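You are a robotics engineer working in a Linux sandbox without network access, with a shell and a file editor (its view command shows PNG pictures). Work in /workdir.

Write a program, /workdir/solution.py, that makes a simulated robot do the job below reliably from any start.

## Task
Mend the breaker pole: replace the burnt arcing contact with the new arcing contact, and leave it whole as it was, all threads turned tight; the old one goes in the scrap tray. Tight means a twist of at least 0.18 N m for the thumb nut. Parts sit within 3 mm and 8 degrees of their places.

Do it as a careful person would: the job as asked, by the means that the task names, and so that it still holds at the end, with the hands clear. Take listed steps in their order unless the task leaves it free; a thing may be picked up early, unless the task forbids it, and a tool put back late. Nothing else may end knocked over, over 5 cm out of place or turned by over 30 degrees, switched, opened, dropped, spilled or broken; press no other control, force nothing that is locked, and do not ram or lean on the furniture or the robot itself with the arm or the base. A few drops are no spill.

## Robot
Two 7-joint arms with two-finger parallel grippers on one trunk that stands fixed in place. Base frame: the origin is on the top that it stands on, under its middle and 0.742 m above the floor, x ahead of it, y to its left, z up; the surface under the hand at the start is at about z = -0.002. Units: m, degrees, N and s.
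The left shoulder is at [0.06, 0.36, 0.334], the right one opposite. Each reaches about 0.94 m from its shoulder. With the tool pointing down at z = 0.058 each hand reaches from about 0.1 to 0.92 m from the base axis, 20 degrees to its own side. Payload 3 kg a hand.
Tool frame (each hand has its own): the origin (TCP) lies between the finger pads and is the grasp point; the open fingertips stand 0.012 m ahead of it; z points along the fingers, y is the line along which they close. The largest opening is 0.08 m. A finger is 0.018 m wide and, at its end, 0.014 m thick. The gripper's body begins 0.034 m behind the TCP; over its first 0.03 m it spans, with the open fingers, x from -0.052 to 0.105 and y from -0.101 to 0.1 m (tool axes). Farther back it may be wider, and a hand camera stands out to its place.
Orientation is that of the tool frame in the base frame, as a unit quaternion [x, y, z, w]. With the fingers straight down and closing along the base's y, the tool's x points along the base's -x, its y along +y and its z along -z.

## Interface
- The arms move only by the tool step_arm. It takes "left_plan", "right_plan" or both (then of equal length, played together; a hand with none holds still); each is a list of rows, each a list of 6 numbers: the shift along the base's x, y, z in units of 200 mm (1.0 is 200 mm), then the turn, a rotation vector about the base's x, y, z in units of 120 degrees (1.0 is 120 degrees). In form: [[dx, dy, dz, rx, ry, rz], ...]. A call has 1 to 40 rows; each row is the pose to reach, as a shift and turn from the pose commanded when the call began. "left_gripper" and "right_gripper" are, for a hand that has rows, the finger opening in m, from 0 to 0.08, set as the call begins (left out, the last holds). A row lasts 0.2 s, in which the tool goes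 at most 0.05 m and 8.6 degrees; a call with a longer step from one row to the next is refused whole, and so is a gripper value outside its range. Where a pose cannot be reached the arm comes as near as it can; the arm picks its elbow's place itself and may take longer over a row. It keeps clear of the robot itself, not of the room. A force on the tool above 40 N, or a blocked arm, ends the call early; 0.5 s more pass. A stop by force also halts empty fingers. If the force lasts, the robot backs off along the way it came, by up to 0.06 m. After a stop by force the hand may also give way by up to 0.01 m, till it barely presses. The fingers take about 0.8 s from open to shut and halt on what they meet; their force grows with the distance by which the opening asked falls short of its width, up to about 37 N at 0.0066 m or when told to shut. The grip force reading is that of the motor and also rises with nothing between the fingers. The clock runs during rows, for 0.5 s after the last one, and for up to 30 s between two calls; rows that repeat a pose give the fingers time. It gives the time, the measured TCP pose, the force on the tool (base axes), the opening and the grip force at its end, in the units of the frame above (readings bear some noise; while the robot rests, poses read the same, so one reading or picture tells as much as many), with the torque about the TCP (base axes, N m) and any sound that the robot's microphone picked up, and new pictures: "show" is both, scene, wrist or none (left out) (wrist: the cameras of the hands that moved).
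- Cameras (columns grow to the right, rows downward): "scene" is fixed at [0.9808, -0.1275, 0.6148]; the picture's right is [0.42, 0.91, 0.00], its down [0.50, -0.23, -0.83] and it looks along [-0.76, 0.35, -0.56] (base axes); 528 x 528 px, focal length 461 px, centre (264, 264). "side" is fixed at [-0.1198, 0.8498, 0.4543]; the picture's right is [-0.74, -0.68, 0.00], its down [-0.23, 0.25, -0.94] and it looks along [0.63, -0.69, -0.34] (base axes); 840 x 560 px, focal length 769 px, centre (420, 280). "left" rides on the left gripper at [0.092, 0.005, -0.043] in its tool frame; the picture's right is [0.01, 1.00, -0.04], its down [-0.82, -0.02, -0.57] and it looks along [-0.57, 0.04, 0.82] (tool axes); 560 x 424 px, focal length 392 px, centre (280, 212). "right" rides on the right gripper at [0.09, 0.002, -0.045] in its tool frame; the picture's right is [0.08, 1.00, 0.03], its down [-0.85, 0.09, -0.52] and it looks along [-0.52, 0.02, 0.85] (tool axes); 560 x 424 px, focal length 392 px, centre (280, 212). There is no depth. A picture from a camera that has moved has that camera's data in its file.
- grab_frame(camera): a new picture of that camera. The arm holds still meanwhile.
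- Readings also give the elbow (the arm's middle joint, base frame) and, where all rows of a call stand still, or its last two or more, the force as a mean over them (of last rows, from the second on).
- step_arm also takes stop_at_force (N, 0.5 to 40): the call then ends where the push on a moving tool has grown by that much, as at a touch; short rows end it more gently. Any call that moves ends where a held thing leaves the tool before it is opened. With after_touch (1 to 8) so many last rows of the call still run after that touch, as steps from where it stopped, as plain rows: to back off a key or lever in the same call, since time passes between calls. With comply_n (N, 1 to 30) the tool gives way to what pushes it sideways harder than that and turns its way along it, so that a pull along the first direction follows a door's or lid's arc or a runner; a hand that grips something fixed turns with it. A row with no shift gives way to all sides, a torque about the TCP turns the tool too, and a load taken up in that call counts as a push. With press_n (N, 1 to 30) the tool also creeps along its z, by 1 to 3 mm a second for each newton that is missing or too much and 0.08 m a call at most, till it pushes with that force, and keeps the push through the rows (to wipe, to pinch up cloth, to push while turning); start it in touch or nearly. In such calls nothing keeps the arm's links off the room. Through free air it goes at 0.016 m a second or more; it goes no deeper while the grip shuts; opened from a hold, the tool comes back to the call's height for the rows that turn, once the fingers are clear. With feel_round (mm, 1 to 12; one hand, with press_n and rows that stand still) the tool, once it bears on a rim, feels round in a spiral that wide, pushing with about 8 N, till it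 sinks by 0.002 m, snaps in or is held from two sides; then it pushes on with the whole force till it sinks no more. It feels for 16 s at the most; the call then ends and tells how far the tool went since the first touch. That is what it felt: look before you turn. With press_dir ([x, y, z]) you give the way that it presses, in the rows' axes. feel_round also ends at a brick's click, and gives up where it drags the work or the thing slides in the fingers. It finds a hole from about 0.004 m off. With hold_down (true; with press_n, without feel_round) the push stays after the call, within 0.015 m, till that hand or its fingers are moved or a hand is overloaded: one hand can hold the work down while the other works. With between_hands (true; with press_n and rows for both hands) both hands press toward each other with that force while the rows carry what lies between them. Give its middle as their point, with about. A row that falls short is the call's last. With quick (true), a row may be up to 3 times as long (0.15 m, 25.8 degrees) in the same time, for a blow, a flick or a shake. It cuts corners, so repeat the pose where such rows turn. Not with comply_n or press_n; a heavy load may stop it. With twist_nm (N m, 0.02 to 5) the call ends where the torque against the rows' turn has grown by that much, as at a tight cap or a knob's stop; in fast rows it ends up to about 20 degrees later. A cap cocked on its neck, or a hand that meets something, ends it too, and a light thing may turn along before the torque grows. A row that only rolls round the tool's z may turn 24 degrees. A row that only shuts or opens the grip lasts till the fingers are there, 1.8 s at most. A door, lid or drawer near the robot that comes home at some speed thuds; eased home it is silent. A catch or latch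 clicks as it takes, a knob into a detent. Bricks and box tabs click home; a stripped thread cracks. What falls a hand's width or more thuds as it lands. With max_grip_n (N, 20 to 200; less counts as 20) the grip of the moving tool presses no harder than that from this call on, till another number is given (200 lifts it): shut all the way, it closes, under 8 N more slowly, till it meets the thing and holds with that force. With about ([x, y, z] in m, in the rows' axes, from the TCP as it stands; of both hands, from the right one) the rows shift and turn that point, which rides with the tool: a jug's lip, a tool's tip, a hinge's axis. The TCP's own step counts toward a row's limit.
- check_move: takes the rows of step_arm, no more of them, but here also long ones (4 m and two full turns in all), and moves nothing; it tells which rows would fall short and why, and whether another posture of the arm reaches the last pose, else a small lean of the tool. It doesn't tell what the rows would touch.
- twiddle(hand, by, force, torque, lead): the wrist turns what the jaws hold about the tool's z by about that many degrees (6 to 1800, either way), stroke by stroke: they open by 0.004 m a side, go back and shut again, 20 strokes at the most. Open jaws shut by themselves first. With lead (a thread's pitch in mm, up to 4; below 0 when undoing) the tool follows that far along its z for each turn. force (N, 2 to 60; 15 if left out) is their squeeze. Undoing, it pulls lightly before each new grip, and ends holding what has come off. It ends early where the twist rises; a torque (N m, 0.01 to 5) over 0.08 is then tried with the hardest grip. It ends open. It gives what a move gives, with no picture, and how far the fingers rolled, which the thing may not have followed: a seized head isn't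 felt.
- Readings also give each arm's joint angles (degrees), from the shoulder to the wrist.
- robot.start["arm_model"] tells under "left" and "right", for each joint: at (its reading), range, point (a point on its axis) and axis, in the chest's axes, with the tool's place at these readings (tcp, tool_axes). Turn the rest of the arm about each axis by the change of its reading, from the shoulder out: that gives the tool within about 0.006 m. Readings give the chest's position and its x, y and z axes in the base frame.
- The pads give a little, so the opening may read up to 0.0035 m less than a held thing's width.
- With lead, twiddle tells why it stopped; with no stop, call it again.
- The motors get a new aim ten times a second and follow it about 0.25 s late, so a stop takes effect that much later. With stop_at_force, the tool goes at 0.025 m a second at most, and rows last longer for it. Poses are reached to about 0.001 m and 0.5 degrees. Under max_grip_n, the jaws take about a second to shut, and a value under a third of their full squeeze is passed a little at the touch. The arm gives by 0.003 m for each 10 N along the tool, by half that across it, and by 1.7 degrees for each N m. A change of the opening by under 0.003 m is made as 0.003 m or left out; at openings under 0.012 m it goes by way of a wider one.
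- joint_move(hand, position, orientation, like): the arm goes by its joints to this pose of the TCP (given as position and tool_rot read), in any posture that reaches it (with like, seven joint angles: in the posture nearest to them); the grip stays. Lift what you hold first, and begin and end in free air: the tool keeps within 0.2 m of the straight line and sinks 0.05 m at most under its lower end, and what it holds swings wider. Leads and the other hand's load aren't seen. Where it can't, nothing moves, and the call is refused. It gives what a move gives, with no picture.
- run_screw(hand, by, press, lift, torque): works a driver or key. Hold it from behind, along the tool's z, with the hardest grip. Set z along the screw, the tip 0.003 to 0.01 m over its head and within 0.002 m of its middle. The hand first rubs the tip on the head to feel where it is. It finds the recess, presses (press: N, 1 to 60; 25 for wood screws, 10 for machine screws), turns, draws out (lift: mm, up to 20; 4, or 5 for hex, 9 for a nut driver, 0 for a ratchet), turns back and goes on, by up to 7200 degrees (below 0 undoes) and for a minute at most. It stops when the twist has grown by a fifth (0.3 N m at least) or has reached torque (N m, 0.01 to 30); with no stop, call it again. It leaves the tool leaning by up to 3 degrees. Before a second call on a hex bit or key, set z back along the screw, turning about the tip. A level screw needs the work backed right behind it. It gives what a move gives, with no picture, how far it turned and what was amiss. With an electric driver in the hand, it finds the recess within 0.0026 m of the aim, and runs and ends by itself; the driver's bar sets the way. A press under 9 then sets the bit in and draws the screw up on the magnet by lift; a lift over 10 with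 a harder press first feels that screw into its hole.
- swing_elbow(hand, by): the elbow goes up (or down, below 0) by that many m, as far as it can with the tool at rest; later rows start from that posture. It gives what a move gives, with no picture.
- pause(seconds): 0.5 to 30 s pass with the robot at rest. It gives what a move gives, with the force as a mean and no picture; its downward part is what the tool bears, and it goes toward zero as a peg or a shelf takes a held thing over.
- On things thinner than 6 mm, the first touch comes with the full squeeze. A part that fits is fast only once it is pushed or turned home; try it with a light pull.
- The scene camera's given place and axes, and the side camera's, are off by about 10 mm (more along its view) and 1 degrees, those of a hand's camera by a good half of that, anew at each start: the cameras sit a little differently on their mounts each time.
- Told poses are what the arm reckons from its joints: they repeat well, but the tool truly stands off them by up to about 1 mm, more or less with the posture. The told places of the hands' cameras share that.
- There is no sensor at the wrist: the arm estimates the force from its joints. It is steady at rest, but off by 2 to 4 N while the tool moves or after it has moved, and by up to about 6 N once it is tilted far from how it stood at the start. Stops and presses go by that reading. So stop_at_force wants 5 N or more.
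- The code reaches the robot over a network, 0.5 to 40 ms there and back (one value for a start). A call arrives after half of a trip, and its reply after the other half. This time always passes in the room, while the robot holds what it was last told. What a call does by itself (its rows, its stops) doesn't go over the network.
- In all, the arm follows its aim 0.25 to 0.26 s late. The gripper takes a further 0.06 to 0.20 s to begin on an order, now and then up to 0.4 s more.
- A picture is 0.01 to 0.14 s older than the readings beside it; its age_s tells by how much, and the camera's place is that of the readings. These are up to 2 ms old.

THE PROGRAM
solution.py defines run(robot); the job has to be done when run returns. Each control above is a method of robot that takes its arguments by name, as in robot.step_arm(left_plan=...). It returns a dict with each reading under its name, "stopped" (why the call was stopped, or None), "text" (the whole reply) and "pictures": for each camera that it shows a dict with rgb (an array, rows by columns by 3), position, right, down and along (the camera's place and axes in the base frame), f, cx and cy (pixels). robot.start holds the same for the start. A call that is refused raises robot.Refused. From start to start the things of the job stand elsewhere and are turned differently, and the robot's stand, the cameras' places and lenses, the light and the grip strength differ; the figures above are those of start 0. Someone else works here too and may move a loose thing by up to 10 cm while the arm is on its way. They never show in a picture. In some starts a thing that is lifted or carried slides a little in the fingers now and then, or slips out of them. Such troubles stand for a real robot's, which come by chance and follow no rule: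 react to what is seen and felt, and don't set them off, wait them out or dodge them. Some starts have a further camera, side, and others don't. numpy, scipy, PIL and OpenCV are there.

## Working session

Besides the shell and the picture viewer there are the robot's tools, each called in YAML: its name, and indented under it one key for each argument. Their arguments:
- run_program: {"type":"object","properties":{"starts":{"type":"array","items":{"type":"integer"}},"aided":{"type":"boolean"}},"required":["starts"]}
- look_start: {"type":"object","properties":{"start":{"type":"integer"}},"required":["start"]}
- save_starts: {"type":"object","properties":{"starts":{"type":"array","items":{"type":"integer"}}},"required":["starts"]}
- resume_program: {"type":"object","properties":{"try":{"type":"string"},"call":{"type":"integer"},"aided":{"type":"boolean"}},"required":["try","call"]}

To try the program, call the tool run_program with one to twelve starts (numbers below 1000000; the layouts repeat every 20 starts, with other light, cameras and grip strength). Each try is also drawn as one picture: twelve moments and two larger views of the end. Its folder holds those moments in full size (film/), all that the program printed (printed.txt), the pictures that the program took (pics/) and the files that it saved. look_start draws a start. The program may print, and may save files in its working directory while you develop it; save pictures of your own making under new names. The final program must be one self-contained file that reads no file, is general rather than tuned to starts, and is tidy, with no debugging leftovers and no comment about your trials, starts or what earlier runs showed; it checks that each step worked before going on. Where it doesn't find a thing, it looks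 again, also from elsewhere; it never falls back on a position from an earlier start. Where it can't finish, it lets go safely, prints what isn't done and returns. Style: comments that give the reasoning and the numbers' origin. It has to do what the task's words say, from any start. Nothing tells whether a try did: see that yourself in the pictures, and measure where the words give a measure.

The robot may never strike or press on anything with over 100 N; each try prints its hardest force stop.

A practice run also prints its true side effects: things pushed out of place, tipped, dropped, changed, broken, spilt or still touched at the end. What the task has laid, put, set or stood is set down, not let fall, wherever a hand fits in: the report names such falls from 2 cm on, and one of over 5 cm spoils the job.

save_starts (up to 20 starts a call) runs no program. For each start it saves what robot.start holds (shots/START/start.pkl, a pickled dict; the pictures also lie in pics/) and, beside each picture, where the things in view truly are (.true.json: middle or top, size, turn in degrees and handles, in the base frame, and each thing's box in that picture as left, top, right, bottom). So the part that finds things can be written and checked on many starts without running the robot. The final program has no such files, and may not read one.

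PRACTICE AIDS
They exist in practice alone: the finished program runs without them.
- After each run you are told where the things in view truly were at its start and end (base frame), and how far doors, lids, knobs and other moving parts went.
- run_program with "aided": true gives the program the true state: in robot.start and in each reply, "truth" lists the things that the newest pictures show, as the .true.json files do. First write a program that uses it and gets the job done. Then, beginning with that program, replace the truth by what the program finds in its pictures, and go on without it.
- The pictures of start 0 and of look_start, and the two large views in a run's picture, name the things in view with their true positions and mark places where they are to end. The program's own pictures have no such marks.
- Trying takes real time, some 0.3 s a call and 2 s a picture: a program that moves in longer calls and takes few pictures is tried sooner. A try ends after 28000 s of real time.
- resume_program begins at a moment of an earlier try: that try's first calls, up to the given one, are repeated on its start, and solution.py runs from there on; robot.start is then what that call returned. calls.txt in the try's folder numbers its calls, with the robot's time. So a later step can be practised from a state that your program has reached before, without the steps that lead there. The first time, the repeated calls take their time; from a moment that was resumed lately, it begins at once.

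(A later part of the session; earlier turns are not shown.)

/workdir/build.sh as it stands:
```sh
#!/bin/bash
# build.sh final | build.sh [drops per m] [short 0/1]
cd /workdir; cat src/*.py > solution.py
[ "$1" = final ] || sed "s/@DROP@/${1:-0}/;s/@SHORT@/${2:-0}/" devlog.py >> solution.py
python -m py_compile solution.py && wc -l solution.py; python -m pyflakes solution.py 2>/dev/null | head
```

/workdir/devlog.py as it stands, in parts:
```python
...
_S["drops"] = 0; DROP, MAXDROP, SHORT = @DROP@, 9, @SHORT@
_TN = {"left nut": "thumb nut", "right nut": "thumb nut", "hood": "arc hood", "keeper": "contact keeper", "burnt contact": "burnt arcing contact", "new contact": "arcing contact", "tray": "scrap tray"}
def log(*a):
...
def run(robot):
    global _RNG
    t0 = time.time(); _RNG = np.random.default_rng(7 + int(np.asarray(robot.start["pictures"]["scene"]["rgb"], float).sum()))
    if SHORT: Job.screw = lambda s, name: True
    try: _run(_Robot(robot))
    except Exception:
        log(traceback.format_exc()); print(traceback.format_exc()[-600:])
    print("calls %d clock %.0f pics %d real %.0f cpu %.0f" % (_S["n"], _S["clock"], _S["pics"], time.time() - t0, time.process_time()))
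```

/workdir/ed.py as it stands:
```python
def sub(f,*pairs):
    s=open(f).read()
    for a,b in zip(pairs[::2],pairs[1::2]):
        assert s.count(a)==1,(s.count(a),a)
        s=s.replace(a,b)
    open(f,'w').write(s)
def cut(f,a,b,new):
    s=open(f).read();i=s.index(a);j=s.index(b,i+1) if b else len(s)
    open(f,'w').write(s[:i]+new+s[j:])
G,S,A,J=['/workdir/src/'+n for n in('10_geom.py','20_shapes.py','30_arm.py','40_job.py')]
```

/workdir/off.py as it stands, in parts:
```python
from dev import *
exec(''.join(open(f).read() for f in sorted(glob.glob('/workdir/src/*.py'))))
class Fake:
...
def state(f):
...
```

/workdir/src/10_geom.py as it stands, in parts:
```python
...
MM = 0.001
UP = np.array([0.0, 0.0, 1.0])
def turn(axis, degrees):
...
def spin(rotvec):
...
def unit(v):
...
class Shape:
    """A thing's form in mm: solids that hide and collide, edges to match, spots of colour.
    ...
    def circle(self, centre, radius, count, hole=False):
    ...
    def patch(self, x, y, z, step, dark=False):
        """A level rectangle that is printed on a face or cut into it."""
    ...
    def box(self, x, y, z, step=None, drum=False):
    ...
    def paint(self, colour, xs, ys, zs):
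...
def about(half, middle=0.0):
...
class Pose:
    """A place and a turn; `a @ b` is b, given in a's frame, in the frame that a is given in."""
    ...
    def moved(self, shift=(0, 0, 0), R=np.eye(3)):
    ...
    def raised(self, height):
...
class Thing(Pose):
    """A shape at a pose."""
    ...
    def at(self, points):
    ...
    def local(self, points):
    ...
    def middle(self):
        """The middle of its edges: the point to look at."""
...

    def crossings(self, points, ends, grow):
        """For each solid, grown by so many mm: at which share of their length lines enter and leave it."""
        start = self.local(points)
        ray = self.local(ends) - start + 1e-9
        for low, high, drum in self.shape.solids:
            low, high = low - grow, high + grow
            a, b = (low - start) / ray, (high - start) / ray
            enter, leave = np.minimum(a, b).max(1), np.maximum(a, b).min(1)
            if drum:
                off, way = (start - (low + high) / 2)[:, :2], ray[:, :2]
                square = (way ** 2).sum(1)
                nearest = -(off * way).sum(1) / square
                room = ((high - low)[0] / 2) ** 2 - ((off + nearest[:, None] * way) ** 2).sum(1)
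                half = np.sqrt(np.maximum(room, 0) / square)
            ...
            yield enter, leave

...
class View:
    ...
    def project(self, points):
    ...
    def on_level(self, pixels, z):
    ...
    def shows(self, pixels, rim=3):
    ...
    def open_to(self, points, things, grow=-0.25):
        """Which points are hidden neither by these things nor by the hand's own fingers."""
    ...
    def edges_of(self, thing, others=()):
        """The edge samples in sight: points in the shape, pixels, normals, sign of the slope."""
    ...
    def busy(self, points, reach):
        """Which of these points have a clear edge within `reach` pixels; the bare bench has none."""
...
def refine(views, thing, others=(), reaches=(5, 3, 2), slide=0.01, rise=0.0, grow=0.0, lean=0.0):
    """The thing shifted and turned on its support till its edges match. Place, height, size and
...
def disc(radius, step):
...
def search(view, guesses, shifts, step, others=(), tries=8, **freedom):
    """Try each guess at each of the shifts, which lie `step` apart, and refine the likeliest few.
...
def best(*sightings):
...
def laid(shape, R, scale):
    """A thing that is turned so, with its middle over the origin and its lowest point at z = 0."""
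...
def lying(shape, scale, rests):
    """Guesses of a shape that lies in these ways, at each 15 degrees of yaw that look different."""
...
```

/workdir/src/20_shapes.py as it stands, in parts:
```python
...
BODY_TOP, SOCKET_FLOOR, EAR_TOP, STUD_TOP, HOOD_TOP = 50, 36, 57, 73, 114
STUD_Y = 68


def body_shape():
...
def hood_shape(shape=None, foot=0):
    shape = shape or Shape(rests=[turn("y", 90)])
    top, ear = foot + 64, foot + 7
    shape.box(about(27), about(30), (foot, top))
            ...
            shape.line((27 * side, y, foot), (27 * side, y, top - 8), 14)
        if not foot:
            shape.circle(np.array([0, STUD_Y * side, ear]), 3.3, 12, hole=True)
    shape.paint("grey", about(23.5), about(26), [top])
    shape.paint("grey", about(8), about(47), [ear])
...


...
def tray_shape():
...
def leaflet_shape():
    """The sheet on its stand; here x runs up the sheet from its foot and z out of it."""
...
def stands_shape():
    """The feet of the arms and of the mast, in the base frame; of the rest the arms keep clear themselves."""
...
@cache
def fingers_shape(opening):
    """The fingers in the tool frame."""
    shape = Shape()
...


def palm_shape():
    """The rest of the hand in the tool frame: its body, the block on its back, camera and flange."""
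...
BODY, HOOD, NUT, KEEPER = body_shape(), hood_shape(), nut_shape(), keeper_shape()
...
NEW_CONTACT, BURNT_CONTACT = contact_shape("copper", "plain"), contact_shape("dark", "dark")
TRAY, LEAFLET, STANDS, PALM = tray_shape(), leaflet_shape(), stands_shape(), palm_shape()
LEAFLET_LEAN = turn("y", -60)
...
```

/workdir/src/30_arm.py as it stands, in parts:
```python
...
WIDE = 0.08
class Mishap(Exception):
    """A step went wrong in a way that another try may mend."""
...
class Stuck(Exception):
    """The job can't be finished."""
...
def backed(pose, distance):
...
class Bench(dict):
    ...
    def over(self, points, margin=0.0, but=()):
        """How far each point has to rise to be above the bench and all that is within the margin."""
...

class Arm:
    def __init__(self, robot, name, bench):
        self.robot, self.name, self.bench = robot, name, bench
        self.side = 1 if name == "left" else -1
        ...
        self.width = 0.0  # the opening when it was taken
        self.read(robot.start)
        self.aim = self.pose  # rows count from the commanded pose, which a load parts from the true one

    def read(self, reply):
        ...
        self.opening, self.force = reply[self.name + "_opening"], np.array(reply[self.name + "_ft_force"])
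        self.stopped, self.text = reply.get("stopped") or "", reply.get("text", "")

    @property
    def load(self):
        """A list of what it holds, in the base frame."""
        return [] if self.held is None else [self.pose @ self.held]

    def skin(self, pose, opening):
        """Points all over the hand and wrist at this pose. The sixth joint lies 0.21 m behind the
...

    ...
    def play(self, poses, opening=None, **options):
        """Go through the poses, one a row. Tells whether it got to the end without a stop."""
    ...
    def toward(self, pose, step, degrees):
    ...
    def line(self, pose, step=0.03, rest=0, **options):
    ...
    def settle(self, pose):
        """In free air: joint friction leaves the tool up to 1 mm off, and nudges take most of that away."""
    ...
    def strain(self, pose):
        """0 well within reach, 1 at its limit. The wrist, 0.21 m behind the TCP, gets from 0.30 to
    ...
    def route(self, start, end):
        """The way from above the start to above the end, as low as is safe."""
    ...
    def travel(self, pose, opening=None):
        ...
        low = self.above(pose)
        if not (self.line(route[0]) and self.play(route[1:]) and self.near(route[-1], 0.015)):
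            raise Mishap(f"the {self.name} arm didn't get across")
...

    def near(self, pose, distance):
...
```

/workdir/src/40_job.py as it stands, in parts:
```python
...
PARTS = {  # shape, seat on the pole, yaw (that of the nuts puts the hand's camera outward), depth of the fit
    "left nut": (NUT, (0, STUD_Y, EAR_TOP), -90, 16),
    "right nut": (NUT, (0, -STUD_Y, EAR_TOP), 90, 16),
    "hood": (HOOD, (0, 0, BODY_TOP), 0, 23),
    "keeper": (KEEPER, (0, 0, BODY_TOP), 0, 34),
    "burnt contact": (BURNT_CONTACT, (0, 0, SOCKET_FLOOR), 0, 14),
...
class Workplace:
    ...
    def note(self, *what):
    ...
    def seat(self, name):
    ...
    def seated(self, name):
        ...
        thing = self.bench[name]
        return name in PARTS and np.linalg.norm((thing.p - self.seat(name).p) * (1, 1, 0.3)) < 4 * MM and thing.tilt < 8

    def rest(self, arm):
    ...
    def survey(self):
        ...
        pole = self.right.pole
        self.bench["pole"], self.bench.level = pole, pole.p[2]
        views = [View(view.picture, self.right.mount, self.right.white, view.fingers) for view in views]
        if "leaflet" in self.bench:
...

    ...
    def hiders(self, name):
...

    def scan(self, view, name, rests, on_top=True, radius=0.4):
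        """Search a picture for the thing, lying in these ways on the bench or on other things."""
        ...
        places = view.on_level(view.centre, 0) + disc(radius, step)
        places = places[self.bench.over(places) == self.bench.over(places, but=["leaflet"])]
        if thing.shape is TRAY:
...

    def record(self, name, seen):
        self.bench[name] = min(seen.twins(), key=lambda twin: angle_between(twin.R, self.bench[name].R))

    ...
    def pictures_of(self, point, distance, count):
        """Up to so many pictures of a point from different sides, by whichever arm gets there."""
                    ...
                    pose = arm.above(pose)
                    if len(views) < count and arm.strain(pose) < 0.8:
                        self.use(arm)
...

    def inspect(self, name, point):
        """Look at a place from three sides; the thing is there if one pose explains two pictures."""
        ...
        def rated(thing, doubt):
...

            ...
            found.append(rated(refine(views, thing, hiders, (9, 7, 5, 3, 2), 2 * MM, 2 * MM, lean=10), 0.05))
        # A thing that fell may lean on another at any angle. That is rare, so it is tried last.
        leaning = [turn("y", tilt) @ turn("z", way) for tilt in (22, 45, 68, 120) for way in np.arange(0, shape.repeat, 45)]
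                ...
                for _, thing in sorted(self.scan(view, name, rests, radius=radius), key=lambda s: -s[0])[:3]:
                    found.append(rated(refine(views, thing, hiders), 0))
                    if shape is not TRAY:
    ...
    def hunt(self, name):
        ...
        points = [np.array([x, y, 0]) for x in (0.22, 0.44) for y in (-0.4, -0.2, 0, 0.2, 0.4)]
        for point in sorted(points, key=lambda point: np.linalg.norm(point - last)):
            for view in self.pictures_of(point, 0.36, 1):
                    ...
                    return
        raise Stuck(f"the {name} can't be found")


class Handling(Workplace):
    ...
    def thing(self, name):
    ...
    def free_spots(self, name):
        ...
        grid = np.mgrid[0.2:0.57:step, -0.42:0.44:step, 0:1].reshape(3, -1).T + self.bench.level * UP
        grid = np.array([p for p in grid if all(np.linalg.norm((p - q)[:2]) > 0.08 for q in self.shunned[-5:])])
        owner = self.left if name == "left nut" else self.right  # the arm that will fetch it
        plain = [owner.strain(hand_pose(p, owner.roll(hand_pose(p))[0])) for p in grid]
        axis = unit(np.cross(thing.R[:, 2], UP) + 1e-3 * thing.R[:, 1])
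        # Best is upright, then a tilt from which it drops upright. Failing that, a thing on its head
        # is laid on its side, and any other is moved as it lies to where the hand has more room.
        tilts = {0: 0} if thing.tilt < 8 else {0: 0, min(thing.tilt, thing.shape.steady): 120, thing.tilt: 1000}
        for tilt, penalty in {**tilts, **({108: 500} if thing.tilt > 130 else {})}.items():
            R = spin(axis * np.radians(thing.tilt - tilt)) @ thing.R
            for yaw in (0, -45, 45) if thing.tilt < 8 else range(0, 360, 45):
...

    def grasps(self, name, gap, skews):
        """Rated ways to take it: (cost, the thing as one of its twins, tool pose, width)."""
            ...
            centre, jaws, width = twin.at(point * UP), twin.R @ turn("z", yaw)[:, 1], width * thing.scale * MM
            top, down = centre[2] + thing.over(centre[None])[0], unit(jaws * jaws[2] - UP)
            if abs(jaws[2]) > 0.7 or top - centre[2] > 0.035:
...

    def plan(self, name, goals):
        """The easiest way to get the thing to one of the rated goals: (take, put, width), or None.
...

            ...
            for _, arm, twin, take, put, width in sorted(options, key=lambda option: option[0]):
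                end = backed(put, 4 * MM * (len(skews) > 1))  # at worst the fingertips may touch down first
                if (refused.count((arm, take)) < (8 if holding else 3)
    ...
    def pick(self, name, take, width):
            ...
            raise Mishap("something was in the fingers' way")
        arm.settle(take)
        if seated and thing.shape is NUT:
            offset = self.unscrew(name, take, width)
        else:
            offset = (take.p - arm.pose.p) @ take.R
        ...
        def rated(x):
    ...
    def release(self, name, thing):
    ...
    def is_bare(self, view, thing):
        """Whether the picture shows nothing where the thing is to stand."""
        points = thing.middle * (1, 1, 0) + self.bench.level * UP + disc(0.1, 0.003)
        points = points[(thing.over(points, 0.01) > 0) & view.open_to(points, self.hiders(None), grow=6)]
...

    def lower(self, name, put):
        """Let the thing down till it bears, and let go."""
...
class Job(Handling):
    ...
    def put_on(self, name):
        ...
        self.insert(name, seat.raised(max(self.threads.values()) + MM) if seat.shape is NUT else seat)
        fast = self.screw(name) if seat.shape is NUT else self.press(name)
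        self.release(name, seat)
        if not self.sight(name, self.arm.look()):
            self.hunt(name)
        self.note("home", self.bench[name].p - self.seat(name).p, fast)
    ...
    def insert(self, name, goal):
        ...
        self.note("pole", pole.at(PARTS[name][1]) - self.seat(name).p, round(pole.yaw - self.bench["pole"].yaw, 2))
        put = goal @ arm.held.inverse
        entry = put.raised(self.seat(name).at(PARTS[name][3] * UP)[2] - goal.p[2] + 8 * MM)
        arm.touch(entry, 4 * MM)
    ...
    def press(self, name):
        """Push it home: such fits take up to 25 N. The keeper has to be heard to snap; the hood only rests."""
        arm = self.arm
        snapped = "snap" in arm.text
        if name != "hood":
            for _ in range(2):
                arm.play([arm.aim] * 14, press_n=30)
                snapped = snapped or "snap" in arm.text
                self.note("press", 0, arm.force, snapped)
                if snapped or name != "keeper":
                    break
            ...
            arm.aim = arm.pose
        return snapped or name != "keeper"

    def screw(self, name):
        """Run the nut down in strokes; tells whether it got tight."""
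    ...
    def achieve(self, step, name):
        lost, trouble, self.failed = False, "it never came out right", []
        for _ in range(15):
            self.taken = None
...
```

View /tmp/m.png

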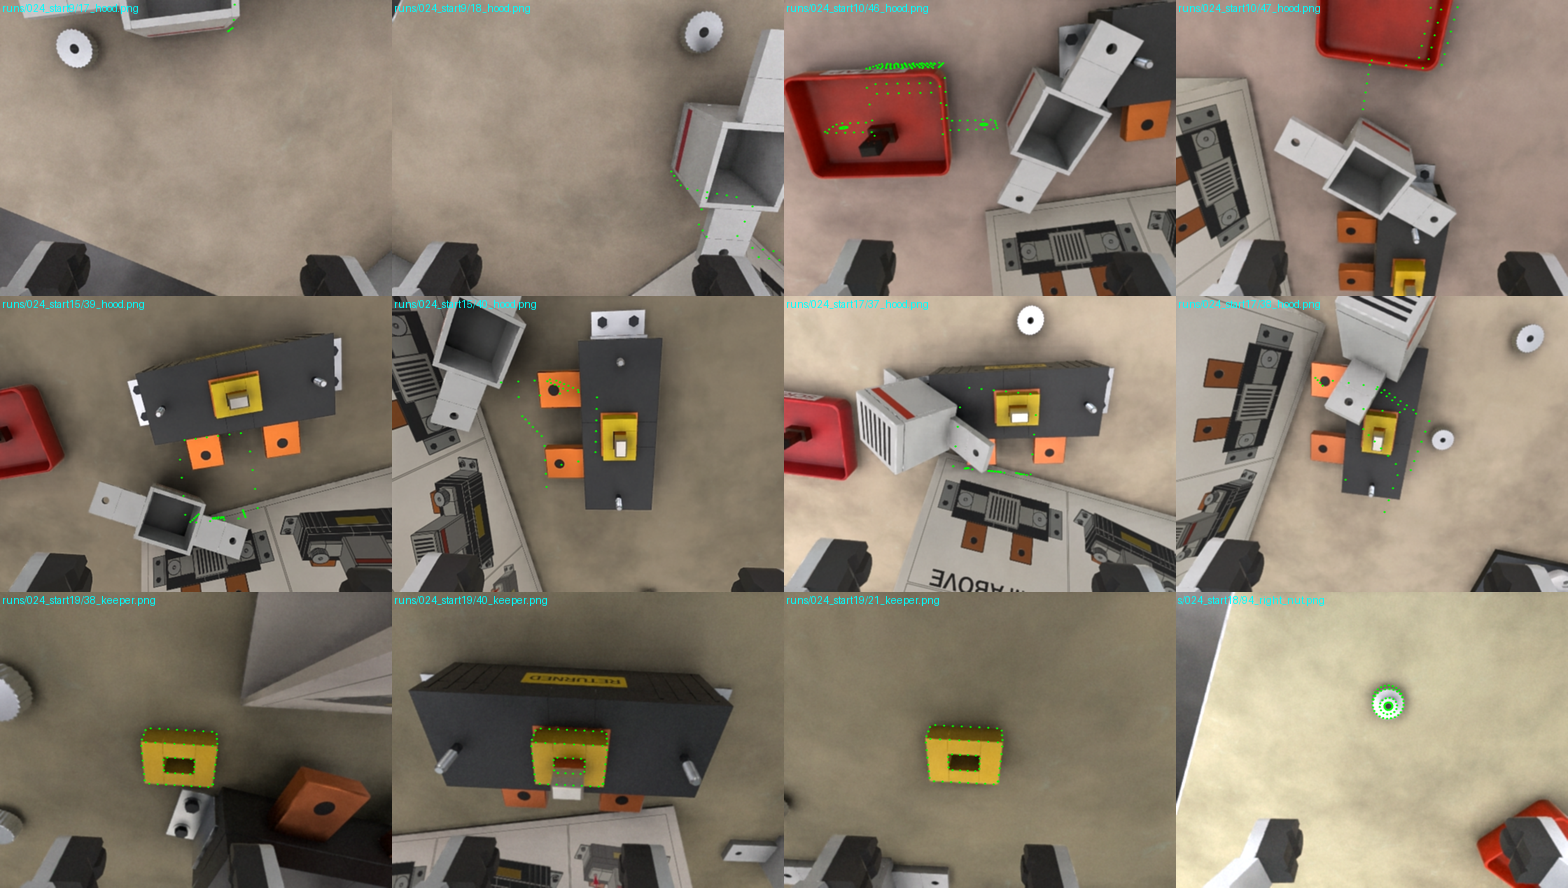

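```bash
cd /workdir && cp -r src v/src_024 && cat off.py t7.py; for f in runs/01[89]_*/log.txt runs/02[04]_*/log.txt; do awk -v f=$f '/>> put_on/{k=$5} /\] home/{if(k=="keeper"){n++; if($NF=="False")b++}} END{if(b)print f,n,b}' $f; done; cat > /tmp/e.py <<'E'
import sys; sys.path.insert(0,'/workdir')
from ed import *
sub(S,'''@cache
def fingers_shape''','''def upstand_shape():
    """The board along the bench's far edge, seen from the pole, which is bolted to the bench's middle."""
    shape = Shape(360)
    shape.box((BENCH_BACK, 600), about(BENCH_SIDE), (0, 170))
    return shape


@cache
def fingers_shape''',
'STUD_Y = 68\n','STUD_Y = 68\nBENCH_BACK, BENCH_SIDE = 375, 650  # from the pole to the bench\'s edges; these don\'t scale\n',
'TRAY, LEAFLET, STANDS, PALM = tray_shape(), leaflet_shape(), stands_shape(), palm_shape()',
'TRAY, LEAFLET, UPSTAND, STANDS, PALM = tray_shape(), leaflet_shape(), upstand_shape(), stands_shape(), palm_shape()',
'Shape(rests=[turn("y", 90)])\n    top','Shape(rests=[turn("y", 90), turn("y", 180)])\n    top',
'''        if not foot:
            shape.circle(np.array([0, STUD_Y * side, ear]), 3.3, 12, hole=True)
''','''    if not foot:  # off the pole, its holes and its underside can show
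        for y, level in itertools.product(about(STUD_Y), (0, ear)):
            shape.circle(np.array([0, y, level]), 3.3, 12, hole=True)
        for side in (-1, 1):
            shape.line((27 * side, -30, 0), (27 * side, 30, 0), 9)
            shape.line((-16, 80 * side, 0), (16, 80 * side, 0), 8)
            for x in about(16):
                shape.line((x, 30 * side, 0), (x, 80 * side, 0), 8)
        shape.patch(about(23), about(26), 0, 7, dark=True)
        shape.paint("grey", about(8), about(47), [0])
''')
sub(G,'''    def crossings(self''','''    @property
    def flipped(self):
        """The thing on its head in the same place."""
        return Thing(self.shape, self.at(self.shape.height * UP), self.R @ turn("y", 180), self.scale)

    def crossings(self''')
sub(A,'''

class Arm:''','''
    def covers(self, points):
        """Which points lie over the bench. Round it stand posts, a sign and a partition."""
        x, y, _ = self["upstand"].local(points).T
        return (x < BENCH_BACK) & (abs(y) < BENCH_SIDE)


class Arm:''',
'''        if not (self.line(route[0]) and self.play(route[1:]) and self.near(route[-1], 0.015)):''',
'''        if not (self.line(route[0]) and self.play(self.toward(route[1], 0.045, 8.5) + route[2:])
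                and self.near(route[-1], 0.015)):''',
'''        self.read(robot.start)
''','''        self.snapped = False  # whether a catch has been heard
        self.read(robot.start)
''',
'''reply.get("text", "")
''','''reply.get("text", "")
        self.snapped |= "snap" in self.text
''')
sub(J,'''        return name in PARTS and np.linalg.norm((thing.p - self.seat(name).p) * (1, 1, 0.3)) < 4 * MM and thing.tilt < 8
''','''        return (name in PARTS and not 8 < thing.tilt < 172
                and np.linalg.norm((thing.middle - self.seat(name).middle) * (1, 1, 0.3)) < 4 * MM)
''',
'''        self.bench["pole"], self.bench.level = pole, pole.p[2]
''','''        self.bench.update(pole=pole, upstand=Thing(UPSTAND, pole.p, pole.R))
        self.bench.level = pole.p[2]
''',
'''        places = places[self.bench.over(places) ==''','''        places = places[self.bench.covers(places)]
        places = places[self.bench.over(places) ==''',
'''        self.bench[name] = min(seen.twins(), key''','''        """Of the poses that look alike, the one nearest to the last is taken."""
        twins = seen.twins() + (seen.flipped.twins() if seen.shape is KEEPER else [])
        self.bench[name] = min(twins, key''',
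'''arm.strain(pose) < 0.8:''','''arm.strain(pose) < 0.8 and self.bench.covers(arm.skin(pose, WIDE)).all():''',
'''        grid = np.array([p for p in grid if all''','''        grid = grid[abs(grid[:, 1] - self.bench["pole"].p[1]) < BENCH_SIDE * MM - 0.12]  # well off the edges
        grid = np.array([p for p in grid if all''',
'''        axis = unit(np.cross(thing.R[:, 2], UP) + 1e-3 * thing.R[:, 1])
''','''        axis = unit(np.cross(thing.R[:, 2], UP)) if thing.tilt < 172 else thing.R[:, 1]
''',
'''                end = backed(put, 4 * MM * (len(skews) > 1))  # at worst''','''                end = backed(put, 4 * MM * (holding or len(skews) > 1))  # at worst''',
'''        fast = self.screw(name) if seat.shape is NUT else self.press(name)
        self.release(name, seat)
''','''        fast = self.screw(name) if seat.shape is NUT else self.press(name)
        # The keeper looks the same on both faces; if it went down without a snap, it is upside down.
        self.release(name, seat.flipped if name == "keeper" and not fast else seat)
''',
'''        put = goal @ arm.held.inverse
        entry''','''        put, arm.snapped = goal @ arm.held.inverse, False
        entry''',
'''        snapped = "snap" in arm.text
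''','',
'''                snapped = snapped or "snap" in arm.text
''','','arm.force, snapped)','arm.force, arm.snapped)','if snapped or name','if arm.snapped or name','return snapped or name','return arm.snapped or name',
'for _ in range(15):','for _ in range(20):',
'''        arm.settle(take)
        if seated''','''        arm.settle(take)
        if not arm.near(take, 3 * MM):
            raise Mishap("the arm doesn't reach it")
        if seated''')
cut(J,'''            top, down = centre[2]''','''    def plan(self''','''            if abs(jaws[2]) > 0.7:
                continue
            sides, down = centre + np.outer((-0.45, 0.45), jaws * width), unit(jaws * jaws[2] - UP)
            top = (sides[:, 2] + thing.over(sides)).mean()
            twin = thing if 25 < thing.tilt < 172 else twin
            # Pitched one way the hand's back meets the bench at 50 degrees, the other way its camera at 22.
            for pitch, skew in itertools.product((0, -20, 20, 35, 47, -35), skews):
                R = turn("z", skew) @ spin(jaws * np.radians(pitch)) @ np.c_[np.cross(jaws, down), jaws, down]
                take = Pose(centre + lift * (thing.tilt < 130) * thing.scale * MM * UP, R)
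                x, y, z = ((thing.skin - take.p) @ R).T
                short = max(-z.min() - 0.031, 0)  # the palm is 34 mm behind the TCP
                if short > 0.3 * width or any((abs(x) < 0.011) & (abs(y) > (width + gap) / 2) & (z < 0.01)):
                    continue
                take = backed(take, short)
                tips = Thing(fingers_shape(round(width + gap, 3)), take.p, take.R).skin[:, 2].min()
                rise = max(thing.skin[:, 2].min() + 1.5 * MM - tips, 0)
                cost = 3 * (180 - take.tilt) + yaw / 3 + 4 * abs(skew) + 5 * short / MM
                yield cost, twin, take.raised(rise), width
                # Beside something tall it is taken with the last 5 mm of the fingertips.
                if top - 5 * MM - tips > rise + 2 * MM and not short:
                    yield cost + 100, twin, take.raised(min(top - 5 * MM - tips, rise + 0.01)), width

''')
E
python /tmp/e.py && ./build.sh final
```

```text
from dev import *
exec(''.join(open(f).read() for f in sorted(glob.glob('/workdir/src/*.py'))))
class Fake:
    Refused=RuntimeError
    start={**{h+'_position':[.4,0,.3] for h in('left','right')},**{h+'_tool_rot':[0,1,0,0] for h in('left','right')},**{h+'_opening':.08 for h in('left','right')},**{h+'_ft_force':[0,0,0] for h in('left','right')}}
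    def check_move(s,**k): return {'text':'ok'}
des=lambda t:t and Thing(globals()[t[0][0]],*t[1:])
def state(f):
    d=load(f);j=Job(Fake());j.bench.clear();j.bench.update({k:des(t) for k,t in d['bench'].items()});j.bench.level=d['level']
    a=j.arm;a.pose=a.aim=Pose(*d['pose']);a.opening=a.width=d['opening'];a.held=des(d['held']);a.mount=d['mount'];a.white=d['white']
    def use(arm): j.arm=arm
    j.use=use
    v=View(d['pic'],a.mount,a.white,Thing(fingers_shape(round(a.opening,3)),a.pose.p,a.pose.R))
    return j,v,d
from off import *
import sys
rng=np.random.default_rng(int(sys.argv[1]))
def trial(j,name):
    t0=time.time();x=j.bench[name];print(name[:5],(x.middle[:2]*1e3).round(),round(x.tilt),end=': ');j.shunned=[]
    for step in range(5):
        w=x.tilt<25 and j.plan(name,[(0,j.seat(name))])
        if w: print('SEAT',end='');break
        j.shunned.append(x.middle)
        w=j.plan(name,j.free_spots(name))
        if not w: print('NONE',[k for k,t in j.bench.items() if k!=name and t.over(x.skin,.025).max()>0],end='');break
        x=w[1]@squared(w[0].inverse@j.bench[name])
        print('%s %d/%d>%d(%d,%d)'%(j.arm.name[0],180-w[0].tilt,180-w[1].tilt,round(x.tilt),*(x.middle[:2]*1e3)),end=' ')
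        if x.tilt<x.shape.steady+1: x=laid(x.shape,turn('z',x.yaw),x.scale).moved(np.r_[x.p[:2],j.bench.level])
        if 100<x.tilt<115: x=laid(x.shape,spin(unit(np.cross(x.R[:,2],UP))*np.radians(x.tilt-90))@x.R,x.scale).moved(np.r_[x.p[:2],j.bench.level])
        j.bench[name]=x
    print(' %.0fs'%(time.time()-t0),flush=True)
for f in ['runs/018_start2/19_new_contact.pkl','runs/018_start17/30_new_contact.pkl'][int(sys.argv[1])%2:][:1]:
  j,v,d=state(f);c=j.bench['new contact'];j.bench['new contact']=des(d['thing']);trial(j,'new contact');j.bench['new contact']=c
  for name in sys.argv[2:]:
    t=j.bench[name]
    for rest in t.shape.rests[1:]:
      for k in range(2):
        while True:
            p=j.bench['pole'].p+np.r_[rng.uniform(-.14,.14,2),0]
            x=laid(t.shape,turn('z',rng.uniform(0,360))@rest,t.scale).moved(p)
            if j.bench.over(x.skin+1e-4*UP,0.001,[name]).max()<0: break
        j.bench[name]=x;trial(j,name)
    j.bench[name]=t
runs/024_start0/log.txt 12 12
runs/024_start19/log.txt 11 11
1506 solution.py
```

```bash
cd /workdir && sed -i "s/^    a=j.arm;a.pose/    j.bench.setdefault('upstand',Thing(UPSTAND,j.bench['pole'].p,j.bench['pole'].R))\n    a=j.arm;a.pose/" off.py && nproc && (export OMP_NUM_THREADS=1 OPENBLAS_NUM_THREADS=1; python t7.py 1 hood keeper > /tmp/a1 2>&1 & python t7.py 2 "left nut" hood > /tmp/a2 2>&1 & python t7.py 3 "right nut" "new contact" > /tmp/a3 2>&1 & wait); cat /tmp/a[123]
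```

```text
2
new c [295. 231.] 96: r 20/19>96(450,-370) r 47/34>14(550,-370) SEAT 7s
hood [237. 171.] 90: r 0/61>28(400,-420) SEAT 8s
hood [247. 139.] 90: r 0/61>28(399,-419) SEAT 7s
hood [271. 189.] 180: r 0/0>180(450,-420) r 0/0>180(550,-420) r 0/0>180(550,-319) r 0/0>180(450,-319) r 0/0>180(350,-420)  41s
hood [290. 139.] 180: r 0/0>180(450,-420) r 0/0>180(550,-420) r 0/0>180(550,-319) r 0/0>180(450,-319) r 0/0>180(350,-420)  41s
keepe [461. 208.] 90: NONE ['leaflet'] 2s
keepe [462. -23.] 90: r 20/41>28(450,-370) SEAT 3s
keepe [423.  10.] 90: NONE ['pole', 'leaflet'] 2s
keepe [250.  32.] 90: r 47/14>28(450,-370) SEAT 3s
new c [303. 119.] 96: l 0/0>96(500,379) l 19/62>14(449,280) SEAT 7s
left  [203. -99.] 40: l 38/2>0(499,330) SEAT 6s
left  [155. -14.] 40: l 33/22>0(500,330) SEAT 5s
left  [ 182. -167.] 90: l 35/53>20(499,329) SEAT 4s
left  [307.  89.] 90: l 0/0>90(499,330) l 19/50>20(499,430) SEAT 7s
left  [219.  76.] 180: l 0/0>180(500,330) l 20/51>108(499,430) l 46/23>20(500,230) SEAT 16s
left  [ 324. -152.] 180: l 20/51>108(500,330) l 20/50>20(499,430) SEAT 9s
hood [186.  65.] 90: l 20/41>28(300,330) SEAT 8s
hood [ 158. -171.] 90: l 0/0>90(500,430) l 0/61>28(350,330) SEAT 15s
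hood [ 178. -132.] 180: l 0/0>180(400,380) l 0/0>180(500,380) l 0/0>180(550,280) l 0/0>180(450,280) r 0/0>180(350,280)  36s
hood [ 161. -177.] 180: l 0/0>180(500,380) l 0/0>180(400,430) l 0/0>180(400,330) l 0/0>180(500,280) r 0/0>180(300,330)  28s
new c [295. 231.] 96: r 20/19>96(450,-370) r 47/34>14(550,-370) SEAT 8s
right [254.  26.] 40: r 0/39>0(450,-370) SEAT 12s
right [446. -32.] 40: l 20/19>0(400,-370) SEAT 6s
right [335. -15.] 90: r 20/50>20(450,-370) SEAT 7s
right [313. 167.] 90: NONE ['pole', 'hood'] 6s
right [291. 192.] 180: NONE ['pole', 'hood'] 10s
right [421. 189.] 180: NONE ['pole'] 13s
new c [442. 206.] 96: r 20/19>96(499,-370) r 19/62>14(400,-420) SEAT 8s
new c [450. 181.] 96: r 0/0>96(450,-370) r 47/34>14(550,-370) SEAT 13s
new c [333. -16.] 98: r 20/20>98(500,-369) r 46/37>14(400,-420) SEAT 9s
new c [457. 189.] 98: r 0/0>98(450,-370) r 47/36>14(550,-370) SEAT 11s
```

```bash
cd /workdir && cat > t11.py <<'E'
from off import *
import sys
from multiprocessing import Pool
cv2.setNumThreads(1)
def leaning(shape,d):
    return [turn("y", tilt) @ turn("z", way) for tilt in np.arange(d,180,d) for way in np.arange(0, shape.repeat, d/np.sin(np.radians(tilt)))]
def go(f):
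    j,v,d=state(f);T=[x for x in d['truth'] if x['name']=='arc hood']
    if not T or not v.shows(v.project(np.array(T[0]['centre'])),30): return
    c=np.array(T[0]['centre']);h=j.bench['hood'];out=f[9:]+' T%d d%.2f '%(T[0]['tilt'],np.linalg.norm(c-v.eye))
    cen=lambda t:t.at((0,0,32))
    def rep(fs): 
        s,t=best(fs); return '%.2f e%.0f t%.0f'%(s,np.linalg.norm(v.project(cen(t))-v.project(c)),t.tilt) if t else '-'
    out+=rep(j.scan(v,'hood',HOOD.rests))
    for dd,step,tries in ((20,.012,20),):
        t0=time.time()
        pl=v.on_level(v.centre,0)+disc(.25,step);pl=pl[j.bench.covers(pl)];pl[:,2]=j.bench.level+.01
        pl=pl[v.busy(pl+.03*UP,20)]
        g=lying(HOOD,h.scale,leaning(HOOD,dd))
        fs=search(v,g,pl,step,(),tries=tries,rise=.02,lean=10)
        out+=' | '+rep(fs)+' n%d rank%d %.0fs'%(len(g),int(np.argmax([s for s,_ in fs])),time.time()-t0)
    return out
fs=sum([sorted(glob.glob(f'runs/024_start{s}/*_hood.pkl'))[a:a+n] for s,a,n in((9,7,8),(10,-22,6),(15,-30,14),(17,-39,14))],[])
with Pool(8) as p:
    for o in p.imap(go,fs):
        if o: print(o,flush=True)
E
OMP_NUM_THREADS=1 OPENBLAS_NUM_THREADS=1 timeout 560 python t11.py
```

```text
start9/15_hood.pkl T90 d0.28 0.94 e1 t90 | 0.71 e136 t40 n1296 rank6 72s
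start9/16_hood.pkl T90 d0.14 0.52 e14 t90 | 0.59 e292 t75 n1296 rank12 35s
start9/18_hood.pkl T180 d0.22 0.38 e422 t90 | 0.63 e520 t85 n1296 rank3 49s
start9/19_hood.pkl T180 d0.25 0.99 e1 t180 | 0.65 e139 t89 n1296 rank7 49s
start9/20_hood.pkl T180 d0.36 0.57 e197 t90 | 0.63 e136 t77 n1296 rank7 120s
start9/21_hood.pkl T180 d0.27 0.98 e0 t180 | 0.68 e325 t39 n1296 rank2 91s
start9/22_hood.pkl T180 d0.23 0.41 e550 t90 | 0.77 e448 t61 n1296 rank8 96s
start10/17_hood.pkl T91 d0.23 0.46 e2 t90 | 0.60 e19 t99 n1296 rank16 59s
start10/18_hood.pkl T91 d0.15 0.53 e177 t90 | 0.71 e194 t140 n1296 rank6 57s
start10/20_hood.pkl T0 d0.25 0.96 e0 t0 | 0.62 e292 t45 n1296 rank7 56s
start10/21_hood.pkl T0 d0.24 0.40 e23 t0 | 0.51 e356 t86 n1296 rank14 73s
start10/22_hood.pkl T0 d0.23 0.79 e1 t0 | 0.66 e335 t40 n1296 rank3 84s
start10/45_hood.pkl T0 d0.15 0.97 e1 t0 | 0.69 e227 t38 n1296 rank6 43s
start15/08_hood.pkl T0 d0.14 0.36 e109 t0 | 0.81 e221 t55 n1296 rank7 57s
start15/09_hood.pkl T0 d0.21 0.72 e14 t0 | 0.71 e13 t13 n1296 rank9 49s
start15/10_hood.pkl T0 d0.24 0.15 e419 t90 | 0.60 e472 t40 n1296 rank18 45s
start15/11_hood.pkl T0 d0.24 0.98 e2 t0 | 0.70 e217 t83 n1296 rank5 64s
start15/38_hood.pkl T0 d0.14 0.98 e3 t0 | 0.64 e270 t112 n1296 rank7 43s
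start15/39_hood.pkl T152 d0.31 0.32 e4 t180 | 0.69 e147 t79 n1296 rank4 104s
start15/40_hood.pkl T152 d0.27 - | 0.00 e210 t40 n1296 rank0 64s
start15/42_hood.pkl T152 d0.31 0.47 e17 t180 | 0.71 e361 t62 n1296 rank16 112s
start15/43_hood.pkl T152 d0.38 0.50 e15 t180 | 0.70 e127 t79 n1296 rank9 98s
start17/09_hood.pkl T0 d0.14 0.37 e76 t0 | 0.61 e208 t30 n1296 rank3 88s
start17/11_hood.pkl T0 d0.14 0.98 e1 t0 | 0.25 e76 t118 n1296 rank0 49s
start17/32_hood.pkl T0 d0.14 0.98 e0 t0 | 0.24 e94 t119 n1296 rank0 47s
start17/33_hood.pkl T0 d0.24 0.74 e0 t0 | 0.57 e267 t146 n1296 rank12 69s
start17/34_hood.pkl T0 d0.21 0.50 e353 t90 | 0.71 e345 t85 n1296 rank1 52s
start17/35_hood.pkl T0 d0.22 0.80 e0 t0 | 0.78 e308 t38 n1296 rank3 47s
start17/36_hood.pkl T0 d0.14 0.98 e1 t0 | 0.45 e69 t117 n1296 rank10 33s
```

```bash
cd /workdir && cat > t11.py <<'E'
from off import *
import sys
from multiprocessing import Pool
cv2.setNumThreads(1)
def leaning(shape,d):
    return [turn("y", tilt) @ turn("z", way) for tilt in np.arange(d,180,d) for way in np.arange(0, shape.repeat, d/np.sin(np.radians(tilt)))]
def go(f):
    j,v,d=state(f);T=[x for x in d['truth'] if x['name']=='arc hood']
    if not T or T[0]['tilt'] not in (38,152) or not v.shows(v.project(np.array(T[0]['centre'])),30): return
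    c=np.array(T[0]['centre']);h=j.bench['hood'];out=f[9:]+' T%d d%.2f '%(T[0]['tilt'],np.linalg.norm(c-v.eye))
    cen=lambda t:t.at((0,0,32))
    def rep(fs): 
        s,t=best(fs); return '%.2f e%.0f/%.0fmm t%.0f'%(s,np.linalg.norm(v.project(cen(t))-v.project(c)),1e3*np.linalg.norm(cen(t)-c),t.tilt) if t else '-'
    H=j.hiders('hood');t0=time.time()
    pl=v.on_level(v.centre,j.bench.level+MM)+disc(.3,.004);pl=pl[j.bench.covers(pl)]
    pl=pl[v.busy(pl,1)];pl=pl[v.open_to(pl,H,grow=8)]
    D=np.linalg.norm(pl[:,None]-pl,axis=2)<.05;i=D.sum(1).argmax();q=pl[D[i]].mean(0);q=v.on_level(v.project(q),.04)
    out+='nov %d e%.0f '%(D[i].sum(),1e3*np.linalg.norm((q-c)[:2]))
    if np.linalg.norm((q-c)[:2])>.06: return out
    for dd,step,tries in ((20,.008,20),):
        pl=q*(1,1,0)+.005*UP+disc(.05,step)
        g=lying(HOOD,h.scale,leaning(HOOD,dd))
        fs=search(v,g,pl,step,(),tries=tries,rise=.02,lean=10)
        out+=' | '+rep(fs)+' n%d rank%d %.0fs'%(len(g),int(np.argmax([s for s,_ in fs])),time.time()-t0)
    return out
fs=sum([sorted(glob.glob(f'runs/024_start{s}/*_hood.pkl'))[a:a+n] for s,a,n in((15,5,16),(17,7,18))],[])
with Pool(2) as p:
    for o in p.imap(go,fs):
        if o: print(o,flush=True)
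E
OMP_NUM_THREADS=1 OPENBLAS_NUM_THREADS=1 timeout 560 python t11.py; cat > t12.py <<'E'
from off import *
j,v,d=state('runs/018_start2/19_new_contact.pkl');t=j.bench['hood']
j.bench['hood']=laid(HOOD,turn('y',180),t.scale).moved((.42,.38,j.bench.level));j.shunned=[j.bench['hood'].middle]
for c,tw,take,w in j.grasps('hood',.016,[0]): print(round(c),round(take.yaw),round(180-take.tilt),((take.p-(.42,.38,j.bench.level))*1e3).round(),round(w*1e3),end='; ')
E
python t12.py
```

```text
start15/39_hood.pkl T152 d0.31 nov 129 e32  | 0.64 e5/4mm t147 n1296 rank2 5s
220 0 47 [12.  0. 32.] 58; 78 -90 0 [ 0.  0. 31.] 52; 220 -180 47 [-12.   0.  32.] 58; 78 90 0 [ 0.  0. 31.] 52; multiprocessing.pool.RemoteTraceback: 
"""
Traceback (most recent call last):
  File "/workdir/t11.py", line 17, in go
    D=np.linalg.norm(pl[:,None]-pl,axis=2)<.05;i=D.sum(1).argmax();q=pl[D[i]].mean(0);q=v.on_level(v.project(q),.04)
                                                 ~~~~~~~~~~~~~~~^^
ValueError: attempt to get argmax of an empty sequence
"""

The above exception was the direct cause of the following exception:

Traceback (most recent call last):
  File "/workdir/t11.py", line 28, in <module>
    for o in p.imap(go,fs):
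             ~~~~~~^^^^^^^
ValueError: attempt to get argmax of an empty sequence
```

```bash
cd /workdir && cat > /tmp/e.py <<'E'
import sys; sys.path.insert(0,'/workdir')
from ed import *
cut(J,'''        tilts = {0: 0} if thing.tilt < 8''','''            R = spin(axis''','''        if thing.tilt < 8:
            tilts = {0: 0}
        elif thing.tilt < 130:
            tilts = {thing.tilt: 1000, min(thing.tilt, thing.shape.steady): 120, 0: 0}
        else:
            tilts = {thing.tilt: 1000, 108: 0, 360 - 108: 0}
        for tilt, penalty in tilts.items():
''')
sub('/workdir/t11.py',"    D=np.linalg","    if len(pl)<3: return out+'none'\n    D=np.linalg")
E
python /tmp/e.py; export OMP_NUM_THREADS=1 OPENBLAS_NUM_THREADS=1; timeout 400 python t11.py; python t7.py 1 hood
```

```text
start15/39_hood.pkl T152 d0.31 nov 129 e32  | 0.64 e5/4mm t147 n1296 rank2 4s
start15/40_hood.pkl T152 d0.27 none
start15/42_hood.pkl T152 d0.31 nov 152 e19  | 0.68 e46/52mm t99 n1296 rank12 5s
start15/43_hood.pkl T152 d0.38 nov 179 e23  | 0.97 e1/1mm t152 n1296 rank13 5s
start17/37_hood.pkl T38 d0.24 nov 279 e36  | 0.70 e103/66mm t59 n1296 rank19 5s
start17/38_hood.pkl T38 d0.21 nov 39 e13  | 0.38 e49/30mm t103 n1296 rank1 2s
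start17/39_hood.pkl T38 d0.24 nov 204 e41  | 0.63 e103/65mm t60 n1296 rank3 6s
start17/40_hood.pkl T38 d0.30 nov 87 e38  | 1.00 e0/1mm t38 n1296 rank0 6s
start17/45_hood.pkl T38 d0.23 nov 323 e36  | 0.96 e1/0mm t38 n1296 rank4 5s
start17/46_hood.pkl T38 d0.20 nov 23 e40  | 0.00 e29/16mm t100 n1296 rank0 2s
start17/47_hood.pkl T38 d0.22 nov 249 e34  | 0.65 e106/57mm t59 n1296 rank7 5s
start17/48_hood.pkl T38 d0.32 nov 127 e31  | 0.62 e52/38mm t80 n1296 rank6 5s
start17/50_hood.pkl T38 d0.41 nov 68 e74 
start17/53_hood.pkl T38 d0.26 none
start17/54_hood.pkl T38 d0.24 nov 69 e43  | 0.53 e129/72mm t117 n1296 rank16 5s
new c [295. 231.] 96: r 20/19>96(450,-370) r 47/34>14(550,-370) SEAT 5s
hood [237. 171.] 90: r 0/61>28(400,-420) SEAT 5s
hood [247. 139.] 90: r 0/61>28(399,-419) SEAT 5s
hood [271. 189.] 180: r 0/0>180(450,-420) r 46/25>108(550,-419) r 46/15>28(500,-319) SEAT 15s
hood [290. 139.] 180: r 0/0>180(450,-420) r 47/24>108(550,-420) r 47/14>28(500,-320) SEAT 14s
```

```bash
cd /workdir && cat > /tmp/e.py <<'E'
import sys; sys.path.insert(0,'/workdir')
from ed import *
sub(J,'''    def record(self''','''    def scan_leaning(self, view, name, point):
        """Search round a point for a thing that has fallen against another, and so lies at any angle."""
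        thing = self.bench[name]
        degrees, radius, step = (20, 0.06, 0.008) if thing.shape is HOOD else (30, 0.09, 0.004)
        turns = [turn("y", tilt) @ turn("z", way) for tilt in range(20, 180, degrees)
                 for way in np.arange(0, thing.shape.repeat, degrees / np.sin(np.radians(tilt)))]
        places = point * (1, 1, 0) + disc(radius, step)
        places[:, 2] = self.bench.level if thing.shape is HOOD else self.bench.over(places, but=[name, "leaflet"])
        return search(view, lying(thing.shape, thing.scale, turns), places[view.busy(places + 0.015 * UP, 20)], step,
                      self.hiders(name), tries=20, rise=0.02, lean=10)

    def strange(self, view, point, radius, name=None):
        """The points of the bench, round this one, where the picture shows something but the known things."""
        points = point * (1, 1, 0) + self.bench.level * UP + disc(radius, 0.003)
        return points[self.bench.covers(points) & view.busy(points, 1) & view.open_to(points, self.hiders(name), grow=7)]

    def record(self''')
cut(J,'''        # A thing that fell may lean''','''                    found.append(rated(refine(views, thing, hiders), 0))''','''        for leaning, view in itertools.product((False, True), views):  # leaning is rare and slow to search for
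            if best(found)[0] < (0.8 if leaning else 0.85) and not (leaning and shape is TRAY):
                sightings = self.scan_leaning(view, name, point) if leaning else self.scan(view, name, shape.rests, 0.16)
                for _, thing in sorted(sightings, key=lambda sighting: -sighting[0])[:3]:
''')
sub(J,'rests, on_top=True, radius=0.4)','rests, radius=0.4, on_top=True)')
cut(J,'''        for point in sorted(points, key''','''        raise Stuck(f"the {name} can't''','''        for point in [last, *sorted(points, key=lambda point: np.linalg.norm(point - last))]:
            for view in self.pictures_of(point, 0.36, 1):
                support, seen = best(self.scan(view, name, self.bench[name].shape.rests))
                self.note(name, view, support, seen, "wide")
                leads, odd = [seen.middle] if support > 0.55 else [], self.strange(view, point, 0.2, name)
                if len(odd) > 30:  # anything unknown is worth a closer look, too
                    crowds = np.linalg.norm(odd[::5, None] - odd, axis=2) < 0.05
                    middle = odd[crowds[crowds.sum(1).argmax()]].mean(0)
                    leads.append(view.on_level(view.project(middle), self.bench.level + 0.03))
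                if any(self.inspect(name, lead) for lead in leads):
                    return
''')
cut(J,'''        points = thing.middle * (1, 1, 0) + self.bench.level''','''    def lower(''','''        odd = self.strange(view, thing.middle, 0.1)
        self.note("bare", (thing.over(odd, 0.01) > 0).sum())
        return (thing.over(odd, 0.01) > 0).sum() < 15

''')
E
python /tmp/e.py; cat > t13.py <<'E'
from off import *
from multiprocessing import Pool
cv2.setNumThreads(1)
def go(a):
    s,n=a;S=[state(f'runs/024_start{s}/{i}_hood.pkl') for i in range(n,n+3)];j,v,d=S[0];V=[x[1] for x in S]
    c=np.array([x for x in d['truth'] if x['name']=='arc hood'][0]['centre'])
    j.pictures_of=lambda *a:V;out=[];j.note=lambda *a:out.append(a);t0=time.time()
    r=j.inspect('hood',c+(.02,.02,0));t=out[-1][3]
    return a,r,round(out[-1][2],2),round(t.tilt),((t.at((0,0,32))-c)*1e3).round(),round(time.time()-t0)
with Pool(2) as p:
    for o in p.imap(go,[(15,39),(15,43),(17,37),(17,45),(10,46),(9,17)]): print(o)
E
export OMP_NUM_THREADS=1 OPENBLAS_NUM_THREADS=1; timeout 500 python t13.py; ./build.sh 0.8 1; sed -i 's/default_rng(7 + /default_rng(8 + /' devlog.py; ./build.sh 0.8 1
```

```text
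((15, 39), np.False_, np.float64(0.43), 144, array([-2.,  9., 15.]), 25)
((15, 43), np.False_, np.float64(0.48), 152, array([ 0.,  0., -1.]), 25)
((17, 37), np.False_, np.float64(0.67), 38, array([2., 5., 4.]), 32)
((17, 45), np.False_, np.float64(0.71), 38, array([2., 5., 5.]), 31)
((10, 46), np.True_, np.float64(0.93), 177, array([ 0., -0., -0.]), 4)
((9, 17), np.False_, np.float64(0.49), 180, array([-0.,  0.,  0.]), 26)
1633 solution.py
1633 solution.py
```

```bash
cd /workdir && cat > t13.py <<'E'
from off import *
from multiprocessing import Pool
cv2.setNumThreads(1)
def go(a):
    s,n=a;S=[state(f'runs/024_start{s}/{i}_hood.pkl') for i in range(n,n+3)];j,v,d=S[0];V=[x[1] for x in S]
    c=np.array([x for x in d['truth'] if x['name']=='arc hood'][0]['centre'])
    j.pictures_of=lambda *a:V;out=[];j.note=lambda *a:out.append(a);t0=time.time()
    r=j.inspect('hood',c+(.02,.02,0));t=out[-1][3];H=j.hiders('hood');o=[a,bool(r)]
    for k in range(2):
        o+=[[round(float(v.support(t,H)),2) for v in V],((t.at((0,0,32))-c)*1e3).round()]
        ims=[]
        for v in V:
            im=np.clip(v.rgb*1.2,0,255).astype(np.uint8)[...,::-1].copy()
            for p in v.edges_of(t,H)[1]: cv2.circle(im,tuple(p.astype(int)),1,(0,255,0),-1)
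            ims.append(cv2.resize(im,None,fx=.7,fy=.7))
        t=refine(V,t,H,(9,7,5,3,2),rise=.01,lean=10)
    return o,np.hstack(ims)
with Pool(2) as p:
    R=p.map(go,[(15,44),(17,37),(17,45)])
for o,_ in R: print(*o)
cv2.imwrite('/tmp/m.png',np.vstack([i for _,i in R]))
E
export OMP_NUM_THREADS=1 OPENBLAS_NUM_THREADS=1; timeout 500 python t13.py; grep "4[2-7]_hood" runs/024_start15/log.txt | awk '{print $3,$NF}'
```

```text
(15, 44) False [0.0, 0.0, 0.76] [-29. -17.  41.] [0.0, 0.0, 0.76] [-29. -17.  41.]
(17, 37) False [0.71, 0.0, 0.77] [2. 5. 4.] [0.7, 0.0, 0.77] [2. 5. 4.]
(17, 45) False [0.66, 0.0, 0.76] [2. 5. 5.] [0.67, 0.0, 0.77] [2. 5. 4.]
42_hood wide
43_hood wide
44_hood wide
45_hood wide
46_hood wide
47_hood inspect
```

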